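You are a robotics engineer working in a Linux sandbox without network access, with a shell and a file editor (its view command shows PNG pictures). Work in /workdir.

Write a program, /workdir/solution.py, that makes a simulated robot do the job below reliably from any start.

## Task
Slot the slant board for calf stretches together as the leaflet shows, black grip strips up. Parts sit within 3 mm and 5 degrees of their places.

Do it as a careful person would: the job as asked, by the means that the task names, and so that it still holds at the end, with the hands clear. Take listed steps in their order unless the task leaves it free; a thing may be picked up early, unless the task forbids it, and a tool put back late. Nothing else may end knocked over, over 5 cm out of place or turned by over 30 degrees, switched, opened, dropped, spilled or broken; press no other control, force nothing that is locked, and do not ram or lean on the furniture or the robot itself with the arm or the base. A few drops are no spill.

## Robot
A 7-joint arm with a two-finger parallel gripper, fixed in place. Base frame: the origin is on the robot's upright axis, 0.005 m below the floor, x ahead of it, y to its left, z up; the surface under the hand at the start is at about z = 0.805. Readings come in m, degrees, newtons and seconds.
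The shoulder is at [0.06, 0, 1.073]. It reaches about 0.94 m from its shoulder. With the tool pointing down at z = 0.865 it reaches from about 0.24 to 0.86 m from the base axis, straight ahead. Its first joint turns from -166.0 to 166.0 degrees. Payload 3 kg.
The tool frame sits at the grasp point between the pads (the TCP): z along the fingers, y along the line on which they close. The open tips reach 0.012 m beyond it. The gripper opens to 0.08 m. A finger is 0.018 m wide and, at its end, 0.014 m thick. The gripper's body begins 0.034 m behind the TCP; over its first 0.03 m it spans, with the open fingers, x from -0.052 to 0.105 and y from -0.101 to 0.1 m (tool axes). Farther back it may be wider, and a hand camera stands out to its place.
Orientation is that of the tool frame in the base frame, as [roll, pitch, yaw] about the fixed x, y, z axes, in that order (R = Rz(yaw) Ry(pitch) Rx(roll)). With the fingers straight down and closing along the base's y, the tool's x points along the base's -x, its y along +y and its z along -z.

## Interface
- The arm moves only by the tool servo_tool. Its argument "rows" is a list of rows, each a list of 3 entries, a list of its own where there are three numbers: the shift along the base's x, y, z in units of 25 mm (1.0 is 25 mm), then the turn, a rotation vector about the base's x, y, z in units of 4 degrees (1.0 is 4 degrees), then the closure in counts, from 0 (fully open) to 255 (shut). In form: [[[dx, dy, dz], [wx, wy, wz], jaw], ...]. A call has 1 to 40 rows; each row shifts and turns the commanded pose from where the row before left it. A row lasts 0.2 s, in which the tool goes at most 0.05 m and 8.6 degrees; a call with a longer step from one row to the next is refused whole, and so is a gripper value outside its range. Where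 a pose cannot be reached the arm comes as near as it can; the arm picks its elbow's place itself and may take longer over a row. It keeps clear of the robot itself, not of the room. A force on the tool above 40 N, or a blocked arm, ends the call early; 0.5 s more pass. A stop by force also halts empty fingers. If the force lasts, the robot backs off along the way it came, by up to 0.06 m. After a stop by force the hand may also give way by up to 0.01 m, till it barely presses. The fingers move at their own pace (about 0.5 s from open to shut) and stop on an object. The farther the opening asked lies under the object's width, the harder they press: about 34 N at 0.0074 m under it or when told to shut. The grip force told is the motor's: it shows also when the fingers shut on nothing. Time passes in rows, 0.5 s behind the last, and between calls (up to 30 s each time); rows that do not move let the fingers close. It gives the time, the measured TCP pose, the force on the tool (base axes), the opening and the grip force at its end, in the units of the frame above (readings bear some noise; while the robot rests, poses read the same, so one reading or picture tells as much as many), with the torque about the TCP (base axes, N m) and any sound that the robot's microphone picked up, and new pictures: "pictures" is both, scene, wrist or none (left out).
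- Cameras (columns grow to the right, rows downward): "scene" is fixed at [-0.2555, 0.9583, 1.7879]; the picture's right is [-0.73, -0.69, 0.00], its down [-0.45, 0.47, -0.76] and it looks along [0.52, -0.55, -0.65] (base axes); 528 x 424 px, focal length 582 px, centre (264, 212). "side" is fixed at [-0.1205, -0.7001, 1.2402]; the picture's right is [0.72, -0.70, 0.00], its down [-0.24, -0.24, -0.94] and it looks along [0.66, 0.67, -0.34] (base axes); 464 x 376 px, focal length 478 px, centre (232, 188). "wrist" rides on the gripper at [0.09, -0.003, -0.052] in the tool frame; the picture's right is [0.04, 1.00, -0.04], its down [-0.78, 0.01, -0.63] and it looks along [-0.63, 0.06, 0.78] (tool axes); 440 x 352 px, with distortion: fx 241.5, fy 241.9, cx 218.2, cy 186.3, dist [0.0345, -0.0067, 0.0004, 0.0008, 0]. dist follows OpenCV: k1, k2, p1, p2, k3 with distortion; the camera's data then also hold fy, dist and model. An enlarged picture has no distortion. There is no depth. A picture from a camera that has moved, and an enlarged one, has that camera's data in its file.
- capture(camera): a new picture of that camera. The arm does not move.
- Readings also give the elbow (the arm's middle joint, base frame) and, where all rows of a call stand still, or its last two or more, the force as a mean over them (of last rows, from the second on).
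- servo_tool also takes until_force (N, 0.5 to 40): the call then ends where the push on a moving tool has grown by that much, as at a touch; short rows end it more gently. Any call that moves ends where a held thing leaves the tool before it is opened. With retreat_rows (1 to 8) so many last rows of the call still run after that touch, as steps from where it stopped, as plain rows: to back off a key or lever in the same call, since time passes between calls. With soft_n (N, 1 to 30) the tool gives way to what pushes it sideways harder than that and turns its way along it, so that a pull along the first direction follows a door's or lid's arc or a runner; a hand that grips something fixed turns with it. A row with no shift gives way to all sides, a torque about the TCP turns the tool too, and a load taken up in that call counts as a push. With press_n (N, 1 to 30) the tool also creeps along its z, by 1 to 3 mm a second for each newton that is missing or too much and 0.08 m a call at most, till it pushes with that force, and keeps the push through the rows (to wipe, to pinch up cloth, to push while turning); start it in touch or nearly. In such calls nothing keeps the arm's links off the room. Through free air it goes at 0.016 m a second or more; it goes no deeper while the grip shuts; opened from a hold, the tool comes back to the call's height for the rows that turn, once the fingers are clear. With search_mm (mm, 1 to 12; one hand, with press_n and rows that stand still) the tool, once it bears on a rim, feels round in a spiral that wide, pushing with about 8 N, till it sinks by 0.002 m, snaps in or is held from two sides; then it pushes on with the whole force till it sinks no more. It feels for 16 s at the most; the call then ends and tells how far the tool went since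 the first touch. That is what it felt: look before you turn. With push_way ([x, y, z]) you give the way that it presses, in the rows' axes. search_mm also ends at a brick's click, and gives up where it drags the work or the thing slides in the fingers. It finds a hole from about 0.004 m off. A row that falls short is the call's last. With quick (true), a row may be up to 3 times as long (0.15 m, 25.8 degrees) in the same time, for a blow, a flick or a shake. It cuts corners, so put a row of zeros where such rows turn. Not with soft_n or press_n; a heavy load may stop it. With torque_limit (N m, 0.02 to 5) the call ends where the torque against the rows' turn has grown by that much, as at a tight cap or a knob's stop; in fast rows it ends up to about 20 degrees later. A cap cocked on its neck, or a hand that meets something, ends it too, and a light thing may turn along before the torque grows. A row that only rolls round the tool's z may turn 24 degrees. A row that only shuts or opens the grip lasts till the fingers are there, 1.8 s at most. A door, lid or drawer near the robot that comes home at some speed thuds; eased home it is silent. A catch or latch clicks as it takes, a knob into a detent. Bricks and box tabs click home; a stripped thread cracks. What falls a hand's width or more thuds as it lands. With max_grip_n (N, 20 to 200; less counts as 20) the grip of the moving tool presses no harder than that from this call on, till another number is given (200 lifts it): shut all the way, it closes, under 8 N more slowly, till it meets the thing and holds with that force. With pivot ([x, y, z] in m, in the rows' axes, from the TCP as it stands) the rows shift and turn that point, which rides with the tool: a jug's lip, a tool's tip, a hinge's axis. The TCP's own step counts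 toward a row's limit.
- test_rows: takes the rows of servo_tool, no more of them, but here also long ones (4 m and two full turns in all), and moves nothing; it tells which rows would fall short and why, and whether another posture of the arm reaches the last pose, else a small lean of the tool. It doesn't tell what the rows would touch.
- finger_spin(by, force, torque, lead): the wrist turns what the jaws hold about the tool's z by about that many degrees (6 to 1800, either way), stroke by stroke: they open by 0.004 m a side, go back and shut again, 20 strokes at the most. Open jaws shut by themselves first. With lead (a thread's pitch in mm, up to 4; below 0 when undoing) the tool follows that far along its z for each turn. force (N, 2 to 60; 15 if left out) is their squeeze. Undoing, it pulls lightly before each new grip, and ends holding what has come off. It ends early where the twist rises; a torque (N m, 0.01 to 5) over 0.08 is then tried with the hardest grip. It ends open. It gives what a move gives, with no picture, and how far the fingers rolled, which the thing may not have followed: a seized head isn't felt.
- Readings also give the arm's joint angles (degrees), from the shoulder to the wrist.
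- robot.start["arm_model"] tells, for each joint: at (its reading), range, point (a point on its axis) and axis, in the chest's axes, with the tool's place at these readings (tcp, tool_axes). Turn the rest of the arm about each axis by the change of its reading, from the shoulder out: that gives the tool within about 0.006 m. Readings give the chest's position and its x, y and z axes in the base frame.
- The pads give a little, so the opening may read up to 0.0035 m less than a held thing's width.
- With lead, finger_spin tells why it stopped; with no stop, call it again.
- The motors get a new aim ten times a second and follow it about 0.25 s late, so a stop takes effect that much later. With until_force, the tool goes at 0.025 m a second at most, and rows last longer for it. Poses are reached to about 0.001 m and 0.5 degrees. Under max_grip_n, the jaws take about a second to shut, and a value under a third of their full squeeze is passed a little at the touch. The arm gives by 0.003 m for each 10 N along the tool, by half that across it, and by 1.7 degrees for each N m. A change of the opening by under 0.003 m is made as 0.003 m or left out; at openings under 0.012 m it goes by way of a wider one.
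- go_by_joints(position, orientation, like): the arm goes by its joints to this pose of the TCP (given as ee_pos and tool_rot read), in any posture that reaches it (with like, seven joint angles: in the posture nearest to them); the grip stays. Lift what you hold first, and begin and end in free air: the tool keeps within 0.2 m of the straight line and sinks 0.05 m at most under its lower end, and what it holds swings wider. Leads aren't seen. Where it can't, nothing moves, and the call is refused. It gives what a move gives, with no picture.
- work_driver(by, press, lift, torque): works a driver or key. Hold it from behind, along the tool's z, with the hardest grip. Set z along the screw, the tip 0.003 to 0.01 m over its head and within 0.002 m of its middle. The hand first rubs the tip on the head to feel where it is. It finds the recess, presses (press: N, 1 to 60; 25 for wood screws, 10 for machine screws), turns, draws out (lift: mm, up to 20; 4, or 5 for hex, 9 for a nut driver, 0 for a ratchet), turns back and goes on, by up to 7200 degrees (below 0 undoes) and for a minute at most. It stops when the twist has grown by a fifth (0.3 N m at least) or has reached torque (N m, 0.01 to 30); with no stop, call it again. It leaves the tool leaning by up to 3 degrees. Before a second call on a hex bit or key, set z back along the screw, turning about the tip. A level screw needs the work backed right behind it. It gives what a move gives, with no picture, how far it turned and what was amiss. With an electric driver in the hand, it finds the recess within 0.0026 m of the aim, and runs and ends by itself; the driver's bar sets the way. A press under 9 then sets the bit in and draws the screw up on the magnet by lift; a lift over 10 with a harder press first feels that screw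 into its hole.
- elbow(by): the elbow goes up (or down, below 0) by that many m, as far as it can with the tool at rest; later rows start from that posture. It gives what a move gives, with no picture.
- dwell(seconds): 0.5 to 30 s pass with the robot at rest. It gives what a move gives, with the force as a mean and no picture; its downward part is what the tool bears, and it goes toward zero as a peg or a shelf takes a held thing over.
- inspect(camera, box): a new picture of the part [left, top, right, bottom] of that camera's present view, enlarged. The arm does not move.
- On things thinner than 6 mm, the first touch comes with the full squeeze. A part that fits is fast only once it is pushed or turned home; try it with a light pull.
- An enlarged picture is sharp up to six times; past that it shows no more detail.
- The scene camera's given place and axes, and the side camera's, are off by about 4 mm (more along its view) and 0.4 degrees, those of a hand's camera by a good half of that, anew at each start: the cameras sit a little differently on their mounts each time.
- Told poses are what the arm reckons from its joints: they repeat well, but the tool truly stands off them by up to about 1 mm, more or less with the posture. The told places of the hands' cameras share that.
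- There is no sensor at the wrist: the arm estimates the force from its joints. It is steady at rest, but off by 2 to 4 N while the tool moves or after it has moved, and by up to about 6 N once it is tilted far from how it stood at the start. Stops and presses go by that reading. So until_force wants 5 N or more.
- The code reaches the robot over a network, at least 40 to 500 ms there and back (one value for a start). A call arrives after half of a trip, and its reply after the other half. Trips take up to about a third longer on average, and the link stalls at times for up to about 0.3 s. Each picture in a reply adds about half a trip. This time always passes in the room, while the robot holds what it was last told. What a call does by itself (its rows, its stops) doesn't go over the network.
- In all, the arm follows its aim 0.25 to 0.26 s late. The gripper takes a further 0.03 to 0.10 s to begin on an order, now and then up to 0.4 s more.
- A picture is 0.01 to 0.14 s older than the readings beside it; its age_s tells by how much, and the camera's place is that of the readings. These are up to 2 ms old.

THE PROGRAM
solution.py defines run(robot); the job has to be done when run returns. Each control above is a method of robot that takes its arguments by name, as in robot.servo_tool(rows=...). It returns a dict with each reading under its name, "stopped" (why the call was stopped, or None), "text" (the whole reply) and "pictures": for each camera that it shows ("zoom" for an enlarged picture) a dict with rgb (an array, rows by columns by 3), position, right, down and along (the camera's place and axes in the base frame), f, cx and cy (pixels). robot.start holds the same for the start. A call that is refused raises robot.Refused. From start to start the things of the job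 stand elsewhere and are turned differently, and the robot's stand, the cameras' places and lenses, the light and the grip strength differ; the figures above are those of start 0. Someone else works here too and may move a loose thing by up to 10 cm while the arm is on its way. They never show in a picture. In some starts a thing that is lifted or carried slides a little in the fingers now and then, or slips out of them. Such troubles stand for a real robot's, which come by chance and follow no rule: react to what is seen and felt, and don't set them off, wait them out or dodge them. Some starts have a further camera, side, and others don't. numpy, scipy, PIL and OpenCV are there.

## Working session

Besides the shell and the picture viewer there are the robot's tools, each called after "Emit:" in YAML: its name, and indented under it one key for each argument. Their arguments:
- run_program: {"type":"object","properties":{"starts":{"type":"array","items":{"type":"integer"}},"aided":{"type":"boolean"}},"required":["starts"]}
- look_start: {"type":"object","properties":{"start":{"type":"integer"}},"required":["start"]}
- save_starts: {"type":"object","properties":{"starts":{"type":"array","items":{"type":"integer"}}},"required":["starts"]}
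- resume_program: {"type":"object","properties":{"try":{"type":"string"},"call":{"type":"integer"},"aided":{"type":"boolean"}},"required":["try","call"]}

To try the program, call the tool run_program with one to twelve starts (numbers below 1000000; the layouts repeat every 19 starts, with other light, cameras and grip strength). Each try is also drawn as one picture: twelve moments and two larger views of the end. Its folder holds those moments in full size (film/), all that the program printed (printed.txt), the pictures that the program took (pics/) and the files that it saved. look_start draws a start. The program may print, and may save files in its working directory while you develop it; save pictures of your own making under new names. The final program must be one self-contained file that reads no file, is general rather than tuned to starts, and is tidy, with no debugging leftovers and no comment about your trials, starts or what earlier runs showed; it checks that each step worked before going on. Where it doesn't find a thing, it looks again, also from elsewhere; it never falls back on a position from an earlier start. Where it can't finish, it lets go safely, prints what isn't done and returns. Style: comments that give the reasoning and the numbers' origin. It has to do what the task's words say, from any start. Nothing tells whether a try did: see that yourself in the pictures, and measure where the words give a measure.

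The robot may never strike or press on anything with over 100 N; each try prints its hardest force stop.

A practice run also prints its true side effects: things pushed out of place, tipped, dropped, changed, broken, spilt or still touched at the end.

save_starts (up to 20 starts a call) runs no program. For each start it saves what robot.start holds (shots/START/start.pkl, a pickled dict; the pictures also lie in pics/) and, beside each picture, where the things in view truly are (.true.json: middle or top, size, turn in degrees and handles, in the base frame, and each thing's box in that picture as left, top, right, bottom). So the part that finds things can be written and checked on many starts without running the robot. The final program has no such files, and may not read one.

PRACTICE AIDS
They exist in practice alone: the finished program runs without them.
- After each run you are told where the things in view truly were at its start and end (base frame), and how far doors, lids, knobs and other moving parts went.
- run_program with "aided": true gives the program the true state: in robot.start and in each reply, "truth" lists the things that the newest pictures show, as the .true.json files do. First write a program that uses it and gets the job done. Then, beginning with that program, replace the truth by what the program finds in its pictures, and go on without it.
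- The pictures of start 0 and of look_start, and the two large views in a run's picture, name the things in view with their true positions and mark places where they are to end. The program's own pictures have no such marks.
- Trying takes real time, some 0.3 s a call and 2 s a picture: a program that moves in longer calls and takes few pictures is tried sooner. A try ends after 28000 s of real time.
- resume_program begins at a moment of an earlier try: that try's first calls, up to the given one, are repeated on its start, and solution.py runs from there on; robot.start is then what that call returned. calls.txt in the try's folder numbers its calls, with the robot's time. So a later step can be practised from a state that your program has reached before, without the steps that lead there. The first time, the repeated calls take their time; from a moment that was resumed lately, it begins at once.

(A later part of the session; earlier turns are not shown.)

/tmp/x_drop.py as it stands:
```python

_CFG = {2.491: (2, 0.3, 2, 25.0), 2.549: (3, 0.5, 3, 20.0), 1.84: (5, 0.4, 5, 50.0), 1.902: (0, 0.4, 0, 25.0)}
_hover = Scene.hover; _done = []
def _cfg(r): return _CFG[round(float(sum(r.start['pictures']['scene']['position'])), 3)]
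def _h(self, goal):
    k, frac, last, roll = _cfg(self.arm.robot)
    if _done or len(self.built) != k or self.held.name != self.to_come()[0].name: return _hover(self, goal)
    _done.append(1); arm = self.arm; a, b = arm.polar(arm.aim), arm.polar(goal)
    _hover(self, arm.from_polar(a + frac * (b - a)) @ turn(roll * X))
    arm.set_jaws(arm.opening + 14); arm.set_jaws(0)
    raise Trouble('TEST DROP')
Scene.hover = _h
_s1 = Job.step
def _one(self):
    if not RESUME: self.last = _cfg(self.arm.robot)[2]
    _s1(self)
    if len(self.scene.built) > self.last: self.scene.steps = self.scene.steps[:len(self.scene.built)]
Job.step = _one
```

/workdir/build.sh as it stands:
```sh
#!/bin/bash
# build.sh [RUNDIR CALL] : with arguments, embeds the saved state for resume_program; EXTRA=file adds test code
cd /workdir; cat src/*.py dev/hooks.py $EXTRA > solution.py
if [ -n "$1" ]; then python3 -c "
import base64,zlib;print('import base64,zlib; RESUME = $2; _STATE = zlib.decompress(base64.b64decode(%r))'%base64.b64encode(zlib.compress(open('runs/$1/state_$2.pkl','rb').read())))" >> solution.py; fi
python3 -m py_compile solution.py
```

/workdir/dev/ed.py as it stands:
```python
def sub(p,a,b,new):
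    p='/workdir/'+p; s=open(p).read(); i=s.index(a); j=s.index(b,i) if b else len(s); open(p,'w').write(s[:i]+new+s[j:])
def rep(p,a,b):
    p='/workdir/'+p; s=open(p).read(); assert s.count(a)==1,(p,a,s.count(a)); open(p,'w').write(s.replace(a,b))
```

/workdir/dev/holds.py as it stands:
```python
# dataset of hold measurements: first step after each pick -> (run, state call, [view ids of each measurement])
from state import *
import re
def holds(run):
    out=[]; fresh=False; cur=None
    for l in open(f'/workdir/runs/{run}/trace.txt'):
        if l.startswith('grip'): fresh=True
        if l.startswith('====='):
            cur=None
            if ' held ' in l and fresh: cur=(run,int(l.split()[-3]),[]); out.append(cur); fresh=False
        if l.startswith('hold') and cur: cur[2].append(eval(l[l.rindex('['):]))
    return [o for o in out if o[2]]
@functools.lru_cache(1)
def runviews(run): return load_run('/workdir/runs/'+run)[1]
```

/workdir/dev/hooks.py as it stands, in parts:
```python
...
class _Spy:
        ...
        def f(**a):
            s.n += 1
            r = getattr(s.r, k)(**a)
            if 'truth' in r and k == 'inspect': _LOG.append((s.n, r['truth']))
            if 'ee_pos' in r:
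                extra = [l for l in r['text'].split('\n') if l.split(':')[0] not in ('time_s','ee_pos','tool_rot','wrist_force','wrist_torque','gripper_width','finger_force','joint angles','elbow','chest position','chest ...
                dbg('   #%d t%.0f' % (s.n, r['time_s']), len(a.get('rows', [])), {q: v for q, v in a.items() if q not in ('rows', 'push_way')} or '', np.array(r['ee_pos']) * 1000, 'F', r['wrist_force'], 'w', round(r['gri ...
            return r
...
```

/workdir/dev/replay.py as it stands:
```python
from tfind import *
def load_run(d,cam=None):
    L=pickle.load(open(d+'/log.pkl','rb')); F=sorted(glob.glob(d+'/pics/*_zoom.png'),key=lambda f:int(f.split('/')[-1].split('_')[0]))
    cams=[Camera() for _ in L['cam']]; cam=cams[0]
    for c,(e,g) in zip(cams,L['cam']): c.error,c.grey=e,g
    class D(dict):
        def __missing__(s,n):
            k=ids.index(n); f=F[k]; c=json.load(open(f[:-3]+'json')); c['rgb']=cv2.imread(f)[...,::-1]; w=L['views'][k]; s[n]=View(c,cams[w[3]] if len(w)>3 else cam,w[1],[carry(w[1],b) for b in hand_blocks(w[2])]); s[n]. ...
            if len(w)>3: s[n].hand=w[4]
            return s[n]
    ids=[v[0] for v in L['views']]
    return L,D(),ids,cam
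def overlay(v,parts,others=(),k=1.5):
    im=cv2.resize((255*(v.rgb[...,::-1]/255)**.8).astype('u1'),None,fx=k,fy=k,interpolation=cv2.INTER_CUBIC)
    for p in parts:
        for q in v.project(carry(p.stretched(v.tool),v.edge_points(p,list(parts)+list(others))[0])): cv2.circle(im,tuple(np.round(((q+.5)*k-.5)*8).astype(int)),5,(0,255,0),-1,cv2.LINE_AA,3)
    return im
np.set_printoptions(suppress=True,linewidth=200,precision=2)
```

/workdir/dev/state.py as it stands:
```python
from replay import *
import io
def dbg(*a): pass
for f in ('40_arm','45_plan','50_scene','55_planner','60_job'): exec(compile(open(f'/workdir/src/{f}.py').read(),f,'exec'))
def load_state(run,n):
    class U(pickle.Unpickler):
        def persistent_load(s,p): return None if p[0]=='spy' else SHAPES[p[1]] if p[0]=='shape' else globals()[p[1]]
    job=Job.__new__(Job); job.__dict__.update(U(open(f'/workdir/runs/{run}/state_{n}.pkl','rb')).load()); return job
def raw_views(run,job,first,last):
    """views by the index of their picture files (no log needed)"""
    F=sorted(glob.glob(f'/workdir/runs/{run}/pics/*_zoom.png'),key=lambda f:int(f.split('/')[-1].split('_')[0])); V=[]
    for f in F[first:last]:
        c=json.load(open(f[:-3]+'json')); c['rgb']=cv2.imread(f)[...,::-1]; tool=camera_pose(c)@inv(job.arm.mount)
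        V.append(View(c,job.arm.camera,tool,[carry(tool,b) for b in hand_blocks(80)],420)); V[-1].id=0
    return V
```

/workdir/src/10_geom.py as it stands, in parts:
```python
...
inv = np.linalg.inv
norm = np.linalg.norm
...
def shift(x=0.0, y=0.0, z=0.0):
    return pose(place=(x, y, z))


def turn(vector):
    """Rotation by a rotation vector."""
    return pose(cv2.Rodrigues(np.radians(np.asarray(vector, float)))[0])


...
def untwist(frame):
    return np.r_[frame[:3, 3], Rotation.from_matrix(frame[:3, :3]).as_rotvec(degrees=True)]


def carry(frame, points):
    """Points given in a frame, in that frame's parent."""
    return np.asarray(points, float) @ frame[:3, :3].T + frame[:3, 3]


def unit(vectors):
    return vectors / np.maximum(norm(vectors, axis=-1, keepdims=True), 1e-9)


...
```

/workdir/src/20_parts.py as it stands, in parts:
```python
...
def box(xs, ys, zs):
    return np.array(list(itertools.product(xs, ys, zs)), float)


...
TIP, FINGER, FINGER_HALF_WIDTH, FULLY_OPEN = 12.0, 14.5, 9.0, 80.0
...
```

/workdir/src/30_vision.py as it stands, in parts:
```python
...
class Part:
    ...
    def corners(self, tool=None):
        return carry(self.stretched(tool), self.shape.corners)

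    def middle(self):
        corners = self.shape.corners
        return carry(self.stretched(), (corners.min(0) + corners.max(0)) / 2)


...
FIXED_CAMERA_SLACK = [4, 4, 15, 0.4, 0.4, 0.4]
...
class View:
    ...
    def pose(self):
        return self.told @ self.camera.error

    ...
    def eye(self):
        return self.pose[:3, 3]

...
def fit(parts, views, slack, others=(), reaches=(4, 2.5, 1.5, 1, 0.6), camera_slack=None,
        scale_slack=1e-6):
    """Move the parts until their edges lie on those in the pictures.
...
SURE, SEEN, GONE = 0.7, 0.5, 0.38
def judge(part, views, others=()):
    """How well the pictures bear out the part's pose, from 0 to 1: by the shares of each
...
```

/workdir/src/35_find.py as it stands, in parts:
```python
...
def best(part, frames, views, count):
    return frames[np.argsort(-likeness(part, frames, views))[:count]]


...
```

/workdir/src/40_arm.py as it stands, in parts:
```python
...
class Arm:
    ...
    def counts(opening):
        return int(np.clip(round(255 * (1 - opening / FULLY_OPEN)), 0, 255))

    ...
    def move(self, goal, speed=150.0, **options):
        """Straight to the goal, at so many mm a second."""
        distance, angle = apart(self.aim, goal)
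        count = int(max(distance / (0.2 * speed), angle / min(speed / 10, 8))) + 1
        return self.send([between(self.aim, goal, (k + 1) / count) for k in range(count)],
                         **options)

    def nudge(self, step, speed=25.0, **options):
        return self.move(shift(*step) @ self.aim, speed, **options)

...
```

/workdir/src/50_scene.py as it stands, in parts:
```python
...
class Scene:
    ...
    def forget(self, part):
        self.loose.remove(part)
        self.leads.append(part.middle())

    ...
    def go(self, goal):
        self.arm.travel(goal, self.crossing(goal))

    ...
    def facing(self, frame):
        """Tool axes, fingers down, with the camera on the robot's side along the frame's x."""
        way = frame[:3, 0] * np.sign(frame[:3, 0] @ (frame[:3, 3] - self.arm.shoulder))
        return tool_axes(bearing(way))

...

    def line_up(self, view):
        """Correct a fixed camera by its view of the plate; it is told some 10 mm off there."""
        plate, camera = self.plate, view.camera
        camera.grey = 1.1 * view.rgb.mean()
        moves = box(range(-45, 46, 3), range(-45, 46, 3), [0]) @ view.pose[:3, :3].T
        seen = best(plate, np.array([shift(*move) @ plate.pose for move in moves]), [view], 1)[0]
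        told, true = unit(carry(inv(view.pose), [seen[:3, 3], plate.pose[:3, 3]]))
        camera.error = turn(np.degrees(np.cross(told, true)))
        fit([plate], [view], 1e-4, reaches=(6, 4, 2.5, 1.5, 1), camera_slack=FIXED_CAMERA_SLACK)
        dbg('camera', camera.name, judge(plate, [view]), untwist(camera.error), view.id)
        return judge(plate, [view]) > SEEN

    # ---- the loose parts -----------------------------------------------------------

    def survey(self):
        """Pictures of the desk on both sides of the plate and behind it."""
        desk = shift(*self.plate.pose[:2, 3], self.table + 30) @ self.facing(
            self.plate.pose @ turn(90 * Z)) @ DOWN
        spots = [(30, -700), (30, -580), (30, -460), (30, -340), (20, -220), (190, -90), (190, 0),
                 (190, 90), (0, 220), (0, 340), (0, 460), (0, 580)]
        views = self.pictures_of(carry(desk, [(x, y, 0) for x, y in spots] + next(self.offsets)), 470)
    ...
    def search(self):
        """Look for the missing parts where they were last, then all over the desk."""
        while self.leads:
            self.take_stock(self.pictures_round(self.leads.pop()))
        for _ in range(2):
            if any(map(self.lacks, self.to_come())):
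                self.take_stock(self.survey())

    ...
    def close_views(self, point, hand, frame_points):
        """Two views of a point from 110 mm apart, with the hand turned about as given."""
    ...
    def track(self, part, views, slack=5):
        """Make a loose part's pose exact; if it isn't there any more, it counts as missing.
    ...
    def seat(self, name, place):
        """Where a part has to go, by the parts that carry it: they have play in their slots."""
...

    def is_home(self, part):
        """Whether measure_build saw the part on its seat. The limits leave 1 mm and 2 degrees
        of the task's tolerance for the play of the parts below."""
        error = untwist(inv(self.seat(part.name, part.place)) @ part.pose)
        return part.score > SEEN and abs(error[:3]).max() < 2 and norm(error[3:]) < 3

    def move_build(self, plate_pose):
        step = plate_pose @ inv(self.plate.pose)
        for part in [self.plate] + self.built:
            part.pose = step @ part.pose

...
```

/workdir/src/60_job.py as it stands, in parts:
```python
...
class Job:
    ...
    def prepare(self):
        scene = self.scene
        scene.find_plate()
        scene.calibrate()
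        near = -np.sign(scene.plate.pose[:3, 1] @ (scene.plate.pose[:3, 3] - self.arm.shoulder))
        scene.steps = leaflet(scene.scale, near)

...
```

View /workdir/pics/a.png

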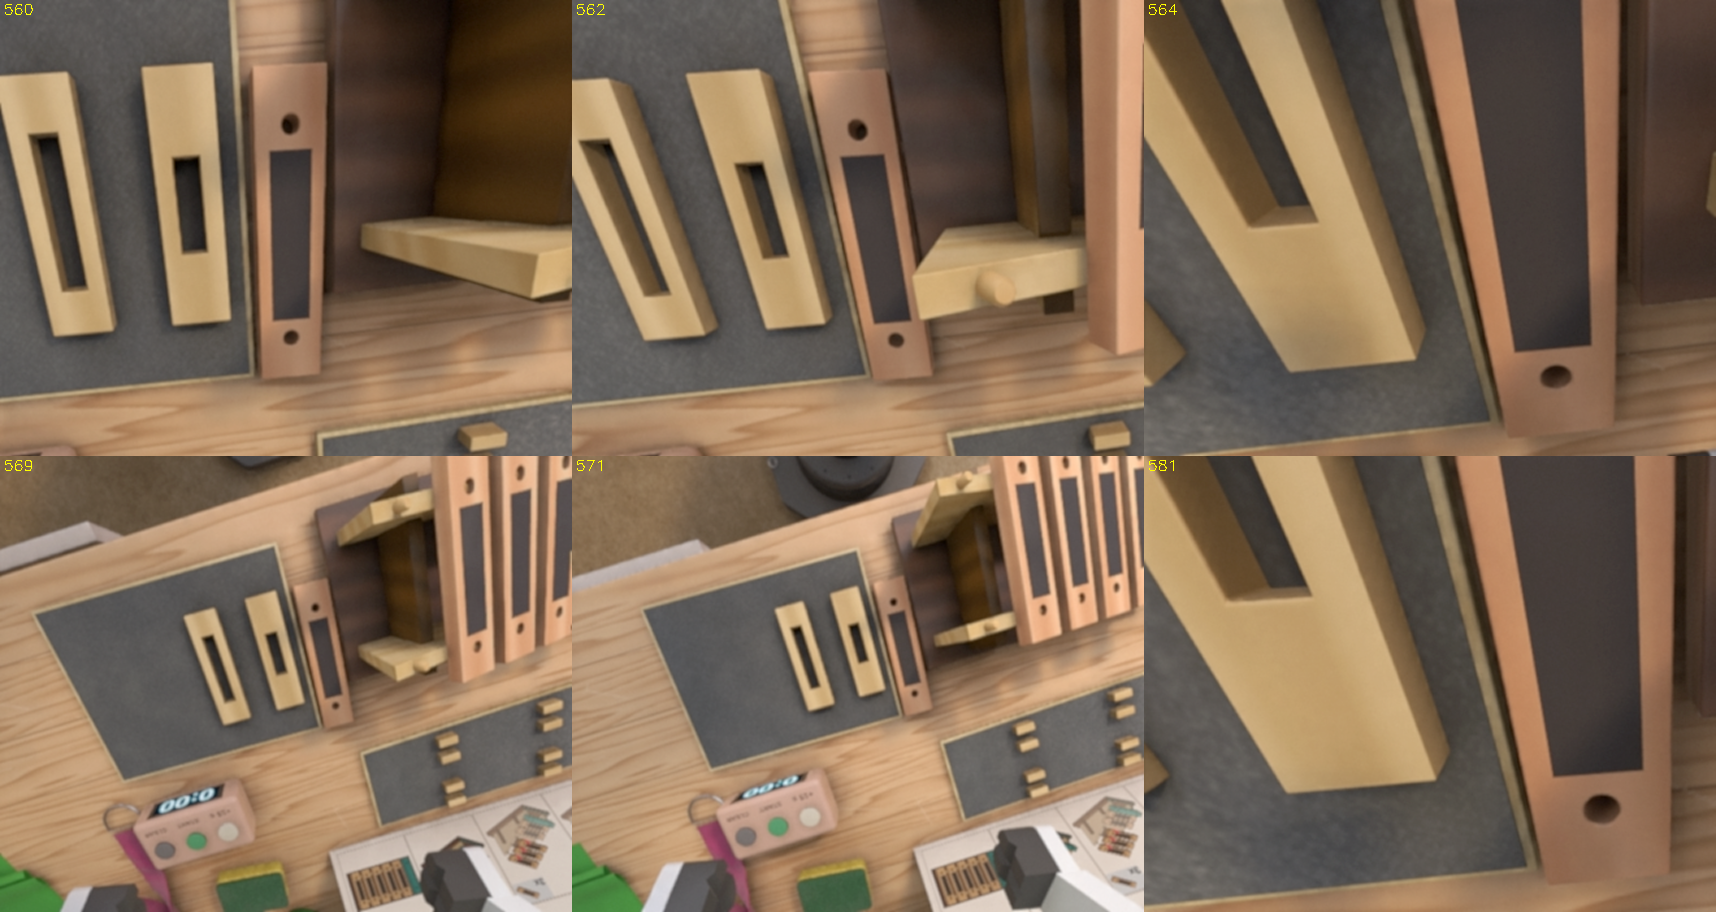

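```bash
cd /workdir && f() { sed -E 's/ +/ /g; s/\[ /[/g' | cut -c1-$1; }; grep -B7 -A3 -E 'stopped' runs/022_start61/trace.txt | grep -B7 -A3 -E 'above|40 N|blocked' | f 260; echo; awk '/^===== slat 9 held/,0' runs/022_start39/trace.txt | grep -E '^(TROUBLE|build|   (slat|heel|wedge)|pressed)' | f 120 | head -40
```

```text
 #235 t429 7 [547.2 -175.9 1000.2] F [-0.5, 0.1, 0.9] w 45.8 0.0 q [-21 3 6 124 -15 60 -53] lag [-0.2 0.8 0.2] [-0. 0.1 -0.2]
track heel bar 0.94 [-0.32 -0.01 -0.65 0.29 0.46 -0.06] [234, 236]
refresh slat 0.85 [-0.13 -0.5 -0.76 -0.18 -0.26 0.1 ]
grip heel bar [0. -0. 6. 0. 0. 180.] roll 0 w 26.13 42.13 241.38 [-23.99 565.49 845.61 70.06 -0.02 -0.08 0. ] None
 #237 t432 9 [577.1 -229.7 890. ] F [1.1, 0.2, 1.5] w 41.8 0.0 q [-26 17 2 123 -1 38 -68] lag [0.4 0.2 -0.6] [-0. 0.1 -0.1]
track heel bar 0.88 [-0.03 -0.2 -0.19 -0. 0.04 0.02] [238]
 #239 t435 10 {'until_force': 9} [577.2 -230. 845.2] F [1.4, 0.1, 1.3] w 41.8 0.2 q [-26 23 2 123 -1 32 -68] lag [0.4 0.1 -0.2] [0. 0.1 -0.1]
 #240 t436 2 [577.1 -230. 845.6] F [-0.2, -0.5, 3.2] w 25.9 28.6 q [-26 23 2 123 -1 32 -68] stops so far: 1, the hardest at 40 N stopped in row 2: the force on the tool passed its limit at 40 N (the readings are from after the stop); the commanded pose is now 
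 #241 t437 3 [577.2 -230. 875.2] F [1.2, 0.3, -0.9] w 25.9 27.7 q [-26 19 2 124 -1 36 -68] stops so far: 1, the hardest at 40 N lag [0.1 -0. -0.4] [-0. 0. 0.]
===== heel bar 4 held 241 cpu 43
 #242 t442 20 [592.1 273.4 1043.7] F [0.5, -0.4, 0.2] w 25.9 27.9 q [15 16 19 100 -22 76 39] stops so far: 1, the hardest at 40 N lag [-0.1 0.2 0. ] [-0. 0.1 -0.1]
--
 #249 t448 2 [592.4 284.5 927.5] F [0.7, 0.5, 0.0] w 25.9 28.1 q [15 26 19 104 -27 64 46] stops so far: 1, the hardest at 40 N lag [0.5 -0.4 0.3] [0.1 0. -0.1]
hold 0.73 [0.81, 0.09, 0.66] [0.27 0.19 -0.58 0.02 0.02 0.02] [250, 251, 252]
 #253 t450 2 {'until_force': 12} [591.6 281.5 920.1] F [0.3, -0.2, 0.1] w 25.9 28.2 q [15 26 18 105 -28 63 47] stops so far: 1, the hardest at 40 N lag [-0.2 -0.5 0.2] [0.1 0.1 -0.1]
 #254 t452 4 {'until_force': 7} [592.1 277.8 908.5] F [0.0, 0.9, -1.4] w 25.9 28.3 q [15 27 18 106 -28 62 47] stops so far: 1, the hardest at 40 N lag [0.2 -0.2 -0.1] [0.1 0.1 -0.1]
settled [0.12 -0.06 13.56 0.12 -0.07 13.29] aim 13.56 stop 0.0 0.0
 #255 t458 26 [591.4 276.5 905.7] F [-0.3, -0.8, 0.5] w 25.9 28.3 q [15 27 18 106 -28 61 47] stops so far: 1, the hardest at 40 N lag [-0.6 -0.3 0.4] [0.1 0.1 -0.1]
stirred [-0.63 -0.3 10.49 -0.63 -0.31 10.22] aim 10.06 stop 0.0 0.0
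 #256 t461 11 {'until_force': 7} [591.8 273.4 895.8] F [-0.9, 0.7, 2.2] w 25.9 28.2 q [15 27 17 107 -29 60 47] stops so far: 1, the hardest at 40 N stopped in row 11: the force on the tool changed by as much as was asked; the commanded pose now lies on the row
lowered [-0.29 0.19 0.04 -0.29 0.11 -0.05] aim -0.01 stop 0.0 0.0
 #257 t462 2 [591.8 273.4 895.8] F [-0.2, 0.4, 0.8] w 36.0 0.1 q [15 27 17 107 -29 60 47] stops so far: 1, the hardest at 40 N lag [0. 0. 0.] [-0. 0. 0.]
 #258 t464 5 [591.1 289.1 938.2] F [0.4, -0.2, 2.1] w 36.0 0.0 q [16 25 18 104 -27 65 46] stops so far: 1, the hardest at 40 N lag [-0.3 0.4 0.1] [-0. 0. 0.1]

build 0.64 [-1.35 -0.12 0.99 0. 0.01 0.06] [446, 448]
 wedge 0.94 [0.24 -0.57 0.21 0.07 0.11 -0.02]
 wedge 0.85 [1.56 0.15 0.34 0.04 -0.14 -0.16]
pressed [-0.44 -0.44 -0.79 0.12 -0.08 0.02]
build 0.87 [1.3 0.1 -1.43 0. -0. -0.06] [470, 472]
 wedge 0.83 [0.52 -0.99 0.2 -0.11 0.12 -0.33]
 wedge 0.82 [1.75 0.11 0.35 -0.08 -0.16 -0.21]
 slat 0.92 [0.61 0.43 0.67 -0.04 -0.01 -0.34]
build 0.81 [-0.07 0.13 0.16 0.01 0.01 0.03] [474, 476]
 slat 0.81 [0.52 -0.47 -0.47 -0.26 0.18 -0.34]
 slat 0.83 [-0.57 -0.02 0.14 -0.05 -0.09 -0.34]
 slat 0.86 [0.72 0.47 0.49 -0.04 0.06 -0.35]
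build 0.88 [-0.43 -0.14 1.62 0. 0. 0.09] [478, 480]
 heel bar 0.96 [-0.8 -1.31 -1.08 -0.15 0.12 -0.51]
 slat 0.96 [0.02 0.88 -0.74 0.11 -0.14 -0.32]
 slat 0.95 [0.31 -0.63 -0.44 -0.13 0.15 -0.31]
pressed [0.95 -0.21 -0.49 0.02 -0.18 -0.02]
pressed [0.23 -0.15 -0.57 0.02 -0.08 -0.02]
TROUBLE a bar was off its seat
build 0.9 [0.33 0.09 -0.82 -0. -0.02 -0.1 ] [495, 497]
 slat 0.91 [0.58 -0.06 0.01 -0.21 0.13 -0.3 ]
 slat 0.96 [-0.59 -0.07 0.43 -0.11 -0.04 -0.29]
 slat 0.92 [0.75 0.28 0.59 -0.09 0.04 -0.31]
build 0.91 [-0.55 -0.01 0.33 0. 0.01 0.07] [499, 501]
 heel bar 0.96 [-0.77 -0.91 -0.66 -0.15 0.14 -0.48]
 slat 0.96 [0.07 0.63 -0.27 0.07 -0.15 -0.4 ]
 slat 0.96 [0.34 -0.29 0.07 -0.16 0.16 -0.28]
pressed [0.55 0.42 -0.95 -0.08 -0.13 0.14]
TROUBLE a bar was off its seat
build 0.92 [0.66 -0.01 -0.67 -0. -0.03 -0.04] [508, 510]
 slat 0.92 [0.54 -0.05 0.19 -0.17 0.13 -0.33]
 slat 0.95 [-0.61 -0.12 0.69 -0.2 -0.04 -0.32]
 slat 0.94 [0.8 0.31 0.99 -0.12 0.04 -0.31]
build 0.94 [-0.46 -0.07 0.42 0. 0. 0.05] [512, 514]
 heel bar 0.96 [-0.66 -0.83 -0.56 -0.18 0.18 -0.53]
 slat 0.94 [0.09 0.62 -0.19 0.11 -0.21 -0.43]
 slat 0.94 [0.31 -0.22 0.11 -0.17 0.21 -0.3 ]
```

```bash
cd /workdir/dev && cat > /tmp/e.py <<'EOF'
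from ed import *
sub('src/50_scene.py','    def line_up','    # ---- the loose parts','''    def line_up(self, view):
        """Correct a fixed camera by its view of the plate; it is told some 10 mm off there.

        In a flat view a shift along the slots looks nearly right, so many are tried."""
        plate, camera, results = self.plate, view.camera, []
        camera.grey = 1.1 * view.rgb.mean()
        moves = box(range(-45, 46, 5), range(-45, 46, 5), [0]) @ view.told[:3, :3].T
        for seen in best(plate, np.array([shift(*move) @ plate.pose for move in moves]), [view], 40):
            told, true = unit(carry(inv(view.told), [seen[:3, 3], plate.pose[:3, 3]]))
            camera.error = turn(np.degrees(np.cross(told, true)))
            fit([plate], [view], 1e-4, reaches=(6, 4, 2.5, 1.5, 1), camera_slack=FIXED_CAMERA_SLACK)
            results.append((judge(plate, [view]), camera.error))
        score, camera.error = max(results, key=lambda result: result[0])
        dbg('camera', camera.name, score, untwist(camera.error), view.id, [k for k, r in enumerate(results) if r[0] > score - 0.05][:5], sum(r[0] > score - 0.05 for r in results))
        return score > SURE

''')
sub('src/50_scene.py','    def is_home','    def move_build','''    def is_home(self, part):
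        """Whether measure_build saw the part on its seat. A part that is down to within 2 mm
        can only be in its slots or on its pegs, so sideways the task's own 3 mm will do."""
        error = untwist(inv(self.seat(part.name, part.place)) @ part.pose)
        return part.score > SEEN and (abs(error[:3]) < (3, 3, 2)).all() and norm(error[3:]) < 3

''')
EOF
PYTHONPATH=. python3 /tmp/e.py; cat > t32.py <<'EOF'
import state
from holds import *
import os
state.dbg=lambda *a: print(*[np.round(x,2) if isinstance(x,(np.ndarray,np.floating)) else x for x in a[1:]],end=' | ')
for run in sorted(os.path.basename(r) for r in glob.glob('/workdir/runs/022_*')+glob.glob('/workdir/runs/020_*[0-8]')+glob.glob('/workdir/runs/018_start[12][2568]')):
    L,D,ids,cam=load_run('/workdir/runs/'+run); sc=load_state(run,min(int(f.split('_')[-1][:-4]) for f in glob.glob(f'/workdir/runs/{run}/state_*'))).scene
    print(run[-2:],end=' '); t=time.time()
    for i in [w[0] for w in L['views'] if w[3]>0][:len(L['cam'])-1]:
        v=D[i]; v.camera.error=np.eye(4); v.camera.name=''; sc.line_up(v)
    print(round(time.time()-t,1))
EOF
python3 t32.py | sed -E 's/ +/ /g'
cat > x_drag.py <<'EOF'

def _work(self):
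    scene, arm = self.scene, self.arm
    self.prepare(); scene.search()
    slats = sorted([p for p in scene.loose if p.name == 'slat'], key=lambda p: p.middle()[2])
    for part, force, axis in ((slats[0], 4, 1), (slats[1], 8, 0), (slats[3], 5, 0)):
        scene.track(part, scene.close_views(part.middle(), 0, part.corners()))
        top = shift(*part.pose[:3, 3] + TIP * Z) @ scene.facing(part.pose)
        arm.jaw = arm.counts(0); scene.go(shift(z=30) @ top)
        arm.move(shift(z=-8) @ top, 15, until_force=6)
        way = part.pose[:3, axis] * -np.sign(part.pose[:3, axis] @ part.middle()); way[2] = 0
        arm.nudge(30 * way, 25, press_n=force)
        arm.aim = arm.pose; arm.nudge(40 * Z, 80); arm.jaw = 0
        before = part.middle(); scene.forget(part); scene.search()
        dbg('DRAG', force, 30 * way, scene.loose[-1].middle() - before)
    return True
Job.work = _work
EOF
cd ..; EXTRA=dev/x_drag.py ./build.sh
```

```text
12 0.96 [-1.29 -1.33 -2.98 -0.41 -0.29 -0.37] 15 [0, 1, 6, 14, 23] 5 | 0.78 [ 3.53 -1.3 -0.19 0.26 0. -0.11] 16 [1, 2, 3, 6, 27] 6 | 2.1
15 0.92 [-0.43 -0.35 2.41 0.15 0.29 -0.16] 15 [0, 1, 14] 3 | 0.94 [-0.75 -0.13 -4.09 0.2 0.25 -0.09] 16 [0, 1, 3, 4, 5] 7 | 1.8
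18 0.95 [ 1.17 -0.09 5.18 -0.27 0.52 0. ] 15 [0, 3, 5, 12] 4 | 0.93 [-0.69 -1.16 -0.07 0.04 0.25 -0.19] 16 [0, 2, 4, 5, 9] 5 | 2.1
22 0.97 [ 0.92 -2.79 0.36 0.49 0.06 0. ] 15 [12, 15, 26, 28] 4 | 0.84 [ 1.33 -0.02 5.96 -0.34 -0.01 0.19] 16 [6, 10, 12, 22, 26] 5 | 2.0
25 0.95 [-2.7 -0.8 -5.12 0. -0.44 0.05] 15 [0, 1, 2, 8, 11] 6 | 0.9 [ 0.09 -0.45 -1.25 -0.02 -0.01 0.13] 16 [2, 3, 4] 3 | 2.2
26 0.94 [ 0.2 -1.93 5.23 0.17 0.53 -0.21] 15 [0, 1, 5, 10] 4 | 0.33 [ 0.96 0.67 -9.16 -2.44 0.1 -0.2 ] 16 [1, 3, 4, 10, 14] 7 | 1.9
21 0.94 [-0.07 -1.24 -4.4 -0.05 0.07 -0.07] 15 [0, 3, 5, 6, 10] 6 | 0.95 [ 0.37 -0.79 -0.35 0.1 0.13 0.13] 16 [0, 2, 3, 4, 7] 6 | 2.2
30 0.94 [ 0.71 -2.96 -8.29 0.05 0.13 0.55] 15 [0, 2, 8, 10] 4 | 0.83 [ 0.32 -0.43 -2.84 0.04 -0.04 0.05] 16 [1, 2, 4, 5, 8] 9 | 2.4
32 0.93 [-0.02 -0.56 2.31 -0.24 -0.05 0.13] 15 [0, 4, 5, 9, 28] 5 | 0.91 [ 0.09 -0.26 3.85 0.1 0.22 -0.01] 16 [31] 1 | 2.2
43 0.93 [-0.88 -1.08 3.66 -0.03 0.11 0.14] 15 [1, 2, 7, 9, 10] 5 | 0.85 [-0.76 -0.75 -0.78 0.26 -0.08 -0.16] 16 [0, 5, 6, 9, 10] 6 | 2.4
46 0.95 [-1.6 -1.83 -5.11 0.55 0. 0.18] 15 [1, 2, 7, 10] 4 | 0.91 [-0.38 0.25 -4.65 -0.11 -0.03 0.24] 16 [2, 4, 5, 6, 9] 5 | 2.5
48 0.9 [-0.34 0.31 -0.42 0.16 0.02 0.07] 15 [1, 2, 3, 5, 6] 6 | 0.91 [-0.66 -2.19 1.99 0.23 -0.05 -0.08] 16 [0, 1, 3, 4, 5] 7 | 2.2
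55 0.93 [-0. -0.02 -2.54 -0.08 0.42 -0.14] 15 [0, 1, 2, 4, 13] 5 | 0.93 [-1.37 -1.4 -1.01 -0.02 0.11 -0.25] 16 [1, 2, 3, 32] 4 | 2.5
39 0.89 [ 0. -0.22 -0.58 0.2 0.17 -0.2 ] 15 [0, 4, 13] 3 | 0.93 [-0.82 -0.05 -4.2 -0.06 0.05 -0.03] 16 [7, 12, 26] 3 | 2.0
58 0.81 [ 0.44 0.34 -5.31 0.12 -0.08 0.35] 15 [0, 1, 4] 3 | 0.93 [-2.08 -1.39 3.83 -0.18 0.21 -0.02] 16 [0, 4, 5, 8, 20] 5 | 2.1
61 0.95 [ -0.99 -1.34 -10.22 0.01 -0.13 -0.25] 15 [0, 3, 4, 8, 22] 5 | 0.91 [ 2.16 -2.6 3.88 -0.05 0.05 -0.15] 16 [2, 5, 9, 13, 15] 5 | 2.4
64 0.96 [-0.21 -0.94 -6.36 -0.28 0.47 0.01] 15 [0, 4, 6, 10] 4 | 0.9 [-1.53 -1.24 -2.98 -0.04 -0.2 -0.05] 16 [0, 1, 6, 7, 9] 6 | 2.3
67 0.85 [-0.09 0.4 -3.69 -0.01 0.15 0.03] 15 [0, 1, 7, 9] 4 | 0.88 [ 1.15 -0.29 5.18 0.11 -0.03 0.05] 16 [7, 13, 15, 30, 36] 5 | 2.3
70 0.91 [-0.51 -0.73 -2.3 0.28 -0.07 0.21] 15 [0, 1, 4, 5] 4 | 0.89 [ 0.87 -0.93 0.05 0.11 -0.17 0.02] 16 [0, 2, 6, 7, 8] 8 | 2.1
73 0.96 [ -0.21 0.03 -10.66 0.18 -0.09 0. ] 15 [1, 2, 6, 9, 11] 5 | 0.93 [ 1.36 -0.08 -1.06 0.1 -0.18 0.06] 16 [0, 2, 3, 7] 4 | 2.1
75 0.96 [ 0.87 0.69 -13.76 -0.09 -0.32 -0.08] 15 [0, 5, 7, 12] 4 | 0.95 [-1.04 -0.9 0.94 -0.24 -0.02 0.08] 16 [0, 2, 5, 6, 7] 5 | 2.3
```

Emit:
run_program:
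  starts: [73]
  aided: true

```text
start 73: the program ran to its end; ended at 222 s after 106 calls; force stops 0; side effects: none; picture: runs/023_start73/film.png
truly, at the start (base frame, m): base plate middle [0.469, 0.068, 0.805], turned -89.0 degrees; low cross rib middle [0.461, -0.192, 0.833], turned 97.0 degrees; tall cross rib middle [0.468, -0.256, 0.853], turned 97.0 degrees; wedge side middle [0.639, 0.058, 0.869], turned 97.0 degrees; wedge side middle [0.708, 0.066, 0.869], turned 97.0 degrees; heel bar middle [0.481, -0.294, 0.819], turned 97.0 degrees; tread slat middle [0.346, 0.54, 0.809], turned 18.0 degrees; tread slat middle [0.413, 0.413, 0.811], turned 99.0 degrees; tread slat middle [0.433, 0.351, 0.811], turned 89.0 degrees; tread slat middle [0.422, 0.284, 0.811], turned 89.0 degrees; tread slat middle [0.475, -0.434, 0.809], turned -25.0 degrees; tread board middle [0.426, 0.378, 0.799], turned -88.0 degrees; yoga block middle [0.673, 0.533, 0.909], turned 79.0 degrees
truly, at the end (base frame, m): base plate middle [0.469, 0.068, 0.805], turned -89.0 degrees; low cross rib middle [0.461, -0.192, 0.833], turned 97.0 degrees; tall cross rib middle [0.468, -0.256, 0.853], turned 97.0 degrees; wedge side middle [0.639, 0.058, 0.869], turned 97.0 degrees; wedge side middle [0.708, 0.066, 0.869], turned 97.0 degrees; heel bar middle [0.481, -0.294, 0.819], turned 97.0 degrees; tread slat middle [0.319, 0.531, 0.809], turned 16.0 degrees; tread slat middle [0.413, 0.413, 0.811], turned 99.0 degrees; tread slat middle [0.433, 0.351, 0.811], turned 89.0 degrees; tread slat middle [0.395, 0.285, 0.811], turned 89.0 degrees; tread slat middle [0.487, -0.409, 0.811], turned -25.0 degrees; tread board middle [0.426, 0.378, 0.799],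 turned -88.0 degrees; yoga block middle [0.673, 0.533, 0.909], turned 79.0 degrees; wedge board middle [0.674, 0.062, 0.807], turned -83.0 degrees
truly, parts that move: add key slides from 0 (shut) to 2 (open) mm: -0 at the start, -0 to -0 on the way, -0 at the end; start key slides from 0 (shut) to 2 (open) mm: -0 at the start, -0 to -0 on the way, -0 at the end; mat spray trigger turns from 0 (shut) to 20 (open) degrees: -0 at the start, -0 to -0 on the way, -0 at the end; clear key slides from 0 (shut) to 2 (open) mm: -0 at the start, -0 to -0 on the way, -0 at the end; middle bench drawer slides from 0 (shut) to 360 (open) mm: 0 at the start, 0 to 0 on the way, 0 at the end; left bench drawer slides from 0 (shut) to 360 (open) mm: 33.5 at the start, 33.5 to 33.5 on the way, 33.5 at the end
The slant board is put together.
```

```bash
cd /workdir && grep -E -B1 'DRAG|press_n' runs/023_start73/trace.txt | sed -E 's/ +/ /g; s/\[ /[/g; s/ q \[[^]]*\]//' | cut -c1-330
```

```text
 #62 t139 13 {'until_force': 6} [344.7 541.1 829.4] F [1.0, -1.0, -0.2] w 0.0 25.0 stopped in row 13: the force on the tool changed by as much as was asked; the commanded pose now lies on the row's line, as far along as the tool got lag [0. 0. 0.] [0. 0. -0.]
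 #63 t140 6 {'press_n': 4} [316.4 532.1 829.7] F [3.2, 0.8, 3.5] w 0.0 24.0 lag [0.2 0.4 0.3] [0. -0.1 -0.1]
--
found slat True 0.78 [318.27 531.1 809.77] -73.51 5.31 66
DRAG 4 [-28.5 -9.36 0. ] [-26.22 -9.15 1.45]
--
 #79 t173 13 {'until_force': 6} [475.3 -434.7 830.4] F [0.8, 0.3, 0.1] w 0.0 24.8 stopped in row 12: the force on the tool changed by as much as was asked; the commanded pose now lies on the row's line, as far along as the tool got lag [0. 0. 0.] [0. 0. 0.]
 #80 t174 6 {'press_n': 8} [488. -408.3 830.4] F [0.0, -1.0, 8.5] w 0.0 24.8 lag [0.2 -0.8 0. ] [-0.4 -0.2 -0.1]
--
found slat True 0.8 [487.39 -409.11 810.12] 65.27 3.82 83
DRAG 8 [12.51 27.17 0. ] [12.76 24.59 0.68]
--
 #95 t204 13 {'until_force': 6} [421.4 284.6 830.9] F [2.3, -0.5, -0.1] w 0.0 17.8 stopped in row 12: the force on the tool changed by as much as was asked; the commanded pose now lies on the row's line, as far along as the tool got lag [0. 0. 0.] [0. 0. -0.]
 #96 t206 6 {'press_n': 5} [392.7 284.7 830.8] F [1.8, -2.7, 4.2] w 0.0 17.7 lag [1.3 -0.2 -0.1] [-0. -0.1 -0. ]
--
found slat True 0.81 [394.82 284.51 811.19] -0.62 0.42 99
DRAG 5 [-30. 0.29 0. ] [-26.72 0.13 0.55]
```

```bash
cd /workdir/dev && cat t17.py drop.py; sed -i 's/range(-45, 46, 5), range(-45, 46, 5)/range(-45, 46, 3), range(-45, 46, 3)/; s/for move in moves\]), \[view\], 40)/for move in moves]), [view], 60)/' ../src/50_scene.py; python3 t32.py | sed -E 's/ +/ /g; s/\[[-0-9. ]{12,}\] 1[56]//g'
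```

```text
# offline recovery chains: part of step k lies toppled on the plate / desk
from state import *
import t14
@functools.lru_cache
def desk_of(run,n):
    sc=load_state(run,n).scene; L,D,ids,cam=load_run('/workdir/runs/'+run); W=[w[0] for w in L['views'] if w[3]==0]
    return Desk([D[i] for i in W[13:25]],sc.plate,sc.table)
def chain(run,n,k,seed,verbose=False):
    st=int(run.split('start')[1]); job=load_state(run,n); sc=job.scene; P=job.planner; rng=np.random.default_rng(seed); s=sc.scale
    sc.held=None; sc.desk=desk_of(run,n); P.failed=[]; P.used_spots=[]; sc.built=[]; sc.loose=[Part(nm,F,s) for nm,F,_ in true_poses(truth(st),s) if nm!='plate']
    for i in range(k+1):
        due=sc.to_come()[0]; p=min([q for q in sc.loose if q.name==due.name],key=lambda q:norm(q.middle()-sc.plate.middle())); sc.loose.remove(p)
        if i<k: sc.built.append(due)
    up=[Y,-Y,-Z][rng.integers(3 if p.name=='slat' else 2)]
    for _ in range(3000):
        on=k<2 and seed%2; c=carry(sc.plate.pose,np.r_[rng.uniform(-1,1,2)*((100,40) if on else (330,200)),0]); c[2]=sc.plate.pose[2,3] if on else sc.table+8*(seed%2)
        q=p.at(shift(*c)@turn(rng.uniform(0,360)*Z)@resting(p,up,0).pose)
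        if all(depth_in(q.outline(200)+2*Z,o.solids()).max()<-1.5 and not lies_over(o,q) for o in sc.others()) and sc.desk.below(q.outline(),(sc.desk.room>0)|(sc.desk.clutter>0)).mean()>.8: break
    sc.loose.append(q); o=''; t0=time.time()
    for _ in range(verbose or 7):
        m=next(filter(None,P.choices()),None)
        if not m: o+='!NONE'; break
        if not m.spot:
            if m.part is q: break
            sc.loose.remove(m.part); continue
        o+=(str(turns_left(m.part.name,m.spot.pose[2,:3])) if m.part is q else m.part.name[0])
        if verbose: print(m.part.name,m.grip.frame[:3,3],round(m.grip.cost,1),round(m.grip.width),round(tilt_of(m.part.pose@m.grip.frame)),round(tilt_of(m.spot.pose@m.grip.frame)),m.spot.middle(),job.arm.wrist(m.spot.pose@m.grip.frame)[1:])
        sc.loose.remove(m.part); sc.loose.append(m.spot); P.used_spots.append(m.spot.middle())
        if m.part is q: q=m.spot
    chain.job,chain.q=job,q
    return o+'(%d)'%(time.time()-t0)
S=[('017_start11',157),('017_start0',95)]+[(r,sorted(int(f.split('_')[-1][:-4]) for f in glob.glob(f'/workdir/runs/{r}/state_*'))[2]) for r in ('015_start14','015_start4','015_start16','018_start15','018_start21','018_start26')]
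if __name__=='__main__':
    for k in map(int,sys.argv[1:]):
        for run,n in S: print(k,run,*[chain(run,n,k,seed) for seed in range(3)],flush=True)
# drop.py start:step:fraction:roll[:last_step] ...  builds a test solution.py that lets the part of that step fall on its way
import sys,pickle,os
cfg={}
for a in sys.argv[1:]:
    v=a.split(':'); s=pickle.load(open(f'/workdir/shots/{v[0]}/start.pkl','rb'))
    cfg[round(float(sum(s['pictures']['scene']['position'])),3)]=(int(v[1]),float(v[2]),int(v[4]) if len(v)>4 else int(v[1]),float(v[3]))
open('/tmp/x_drop.py','w').write('''
_CFG = %r
_hover = Scene.hover; _done = []
def _cfg(r): return _CFG[round(float(sum(r.start['pictures']['scene']['position'])), 3)]
def _h(self, goal):
    k, frac, last, roll = _cfg(self.arm.robot)
    if _done or len(self.built) != k or self.held.name != self.to_come()[0].name: return _hover(self, goal)
    _done.append(1); arm = self.arm; a, b = arm.polar(arm.aim), arm.polar(goal)
    _hover(self, arm.from_polar(a + frac * (b - a)) @ turn(roll * X))
    arm.set_jaws(arm.opening + 14); arm.set_jaws(0)
    raise Trouble('TEST DROP')
Scene.hover = _h
_s1 = Job.step
def _one(self):
    if not RESUME: self.last = _cfg(self.arm.robot)[2]
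    _s1(self)
    if len(self.scene.built) > self.last: self.scene.steps = self.scene.steps[:len(self.scene.built)]
Job.step = _one
_rv = Job.review
Job.review = lambda self: len(self.scene.built) == 10 and _rv(self)
'''%cfg)
os.system('EXTRA=/tmp/x_drop.py /workdir/build.sh')
12 0.96  [0, 1, 2, 3, 4] 14 | 0.78  [2, 3, 5, 12, 14] 9 | 3.0
15 0.93  [0, 1, 2, 3, 5] 10 | 0.94  [0, 1, 3, 4, 5] 13 | 2.9
18 0.95  [0, 1, 7, 9, 10] 11 | 0.93  [0, 4, 5, 6, 7] 13 | 3.0
22 0.97  [14, 27, 31, 48, 49] 6 | 0.85  [6, 11, 18, 28, 33] 7 | 2.8
25 0.95  [0, 1, 2, 3, 4] 12 | 0.9  [5, 16, 31, 47, 55] 6 | 2.9
26 0.94  [0, 2, 7, 8, 10] 10 | 0.34  [1, 3, 4, 5, 6] 14 | 2.7
21 0.94  [0, 1, 3, 5, 6] 15 | 0.95  [0, 1, 2, 3, 6] 15 | 3.1
30 0.94  [1, 2, 3, 4, 6] 11 | 0.83  [0, 1, 2, 5, 9] 20 | 3.1
32 0.94  [0, 1, 3, 4, 5] 12 | 0.91  [2] 1 | 2.9
43 0.93  [0, 2, 3, 5, 6] 15 | 0.86  [0, 1, 2, 4, 5] 16 | 2.7
46 0.95  [0, 1, 2, 4, 5] 12 | 0.91  [4, 7, 11, 12, 18] 14 | 2.9
48 0.91  [0, 2, 3, 4, 5] 14 | 0.91  [0, 1, 2, 4, 5] 15 | 2.8
55 0.93  [0, 1, 2, 3, 5] 12 | 0.93  [1, 2, 4, 5, 7] 10 | 2.8
39 0.89  [0, 1, 2, 3, 13] 11 | 0.93  [2, 8, 18, 19, 20] 10 | 2.5
58 0.82  [0, 1, 4, 6, 7] 7 | 0.93  [0, 1, 2, 4, 11] 11 | 2.6
61 0.94  [0, 1, 3, 4, 8] 13 | 0.91  [0, 1, 4, 5, 7] 14 | 2.9
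64 0.96  [0, 2, 4, 8, 9] 11 | 0.9  [0, 1, 2, 3, 4] 15 | 2.6
67 0.85  [0, 1, 3, 4, 8] 11 | 0.88  [0, 1, 2, 5, 10] 11 | 2.8
70 0.92  [0, 1, 2, 3, 7] 14 | 0.89  [5, 7, 9, 16, 18] 16 | 2.6
73 0.96  [2, 3, 5, 6, 13] 12 | 0.93  [0, 1, 2, 5, 9] 12 | 2.8
75 0.96  [0, 2, 3, 5, 6] 10 | 0.95  [5, 7, 8, 11, 12] 11 | 3.0
```

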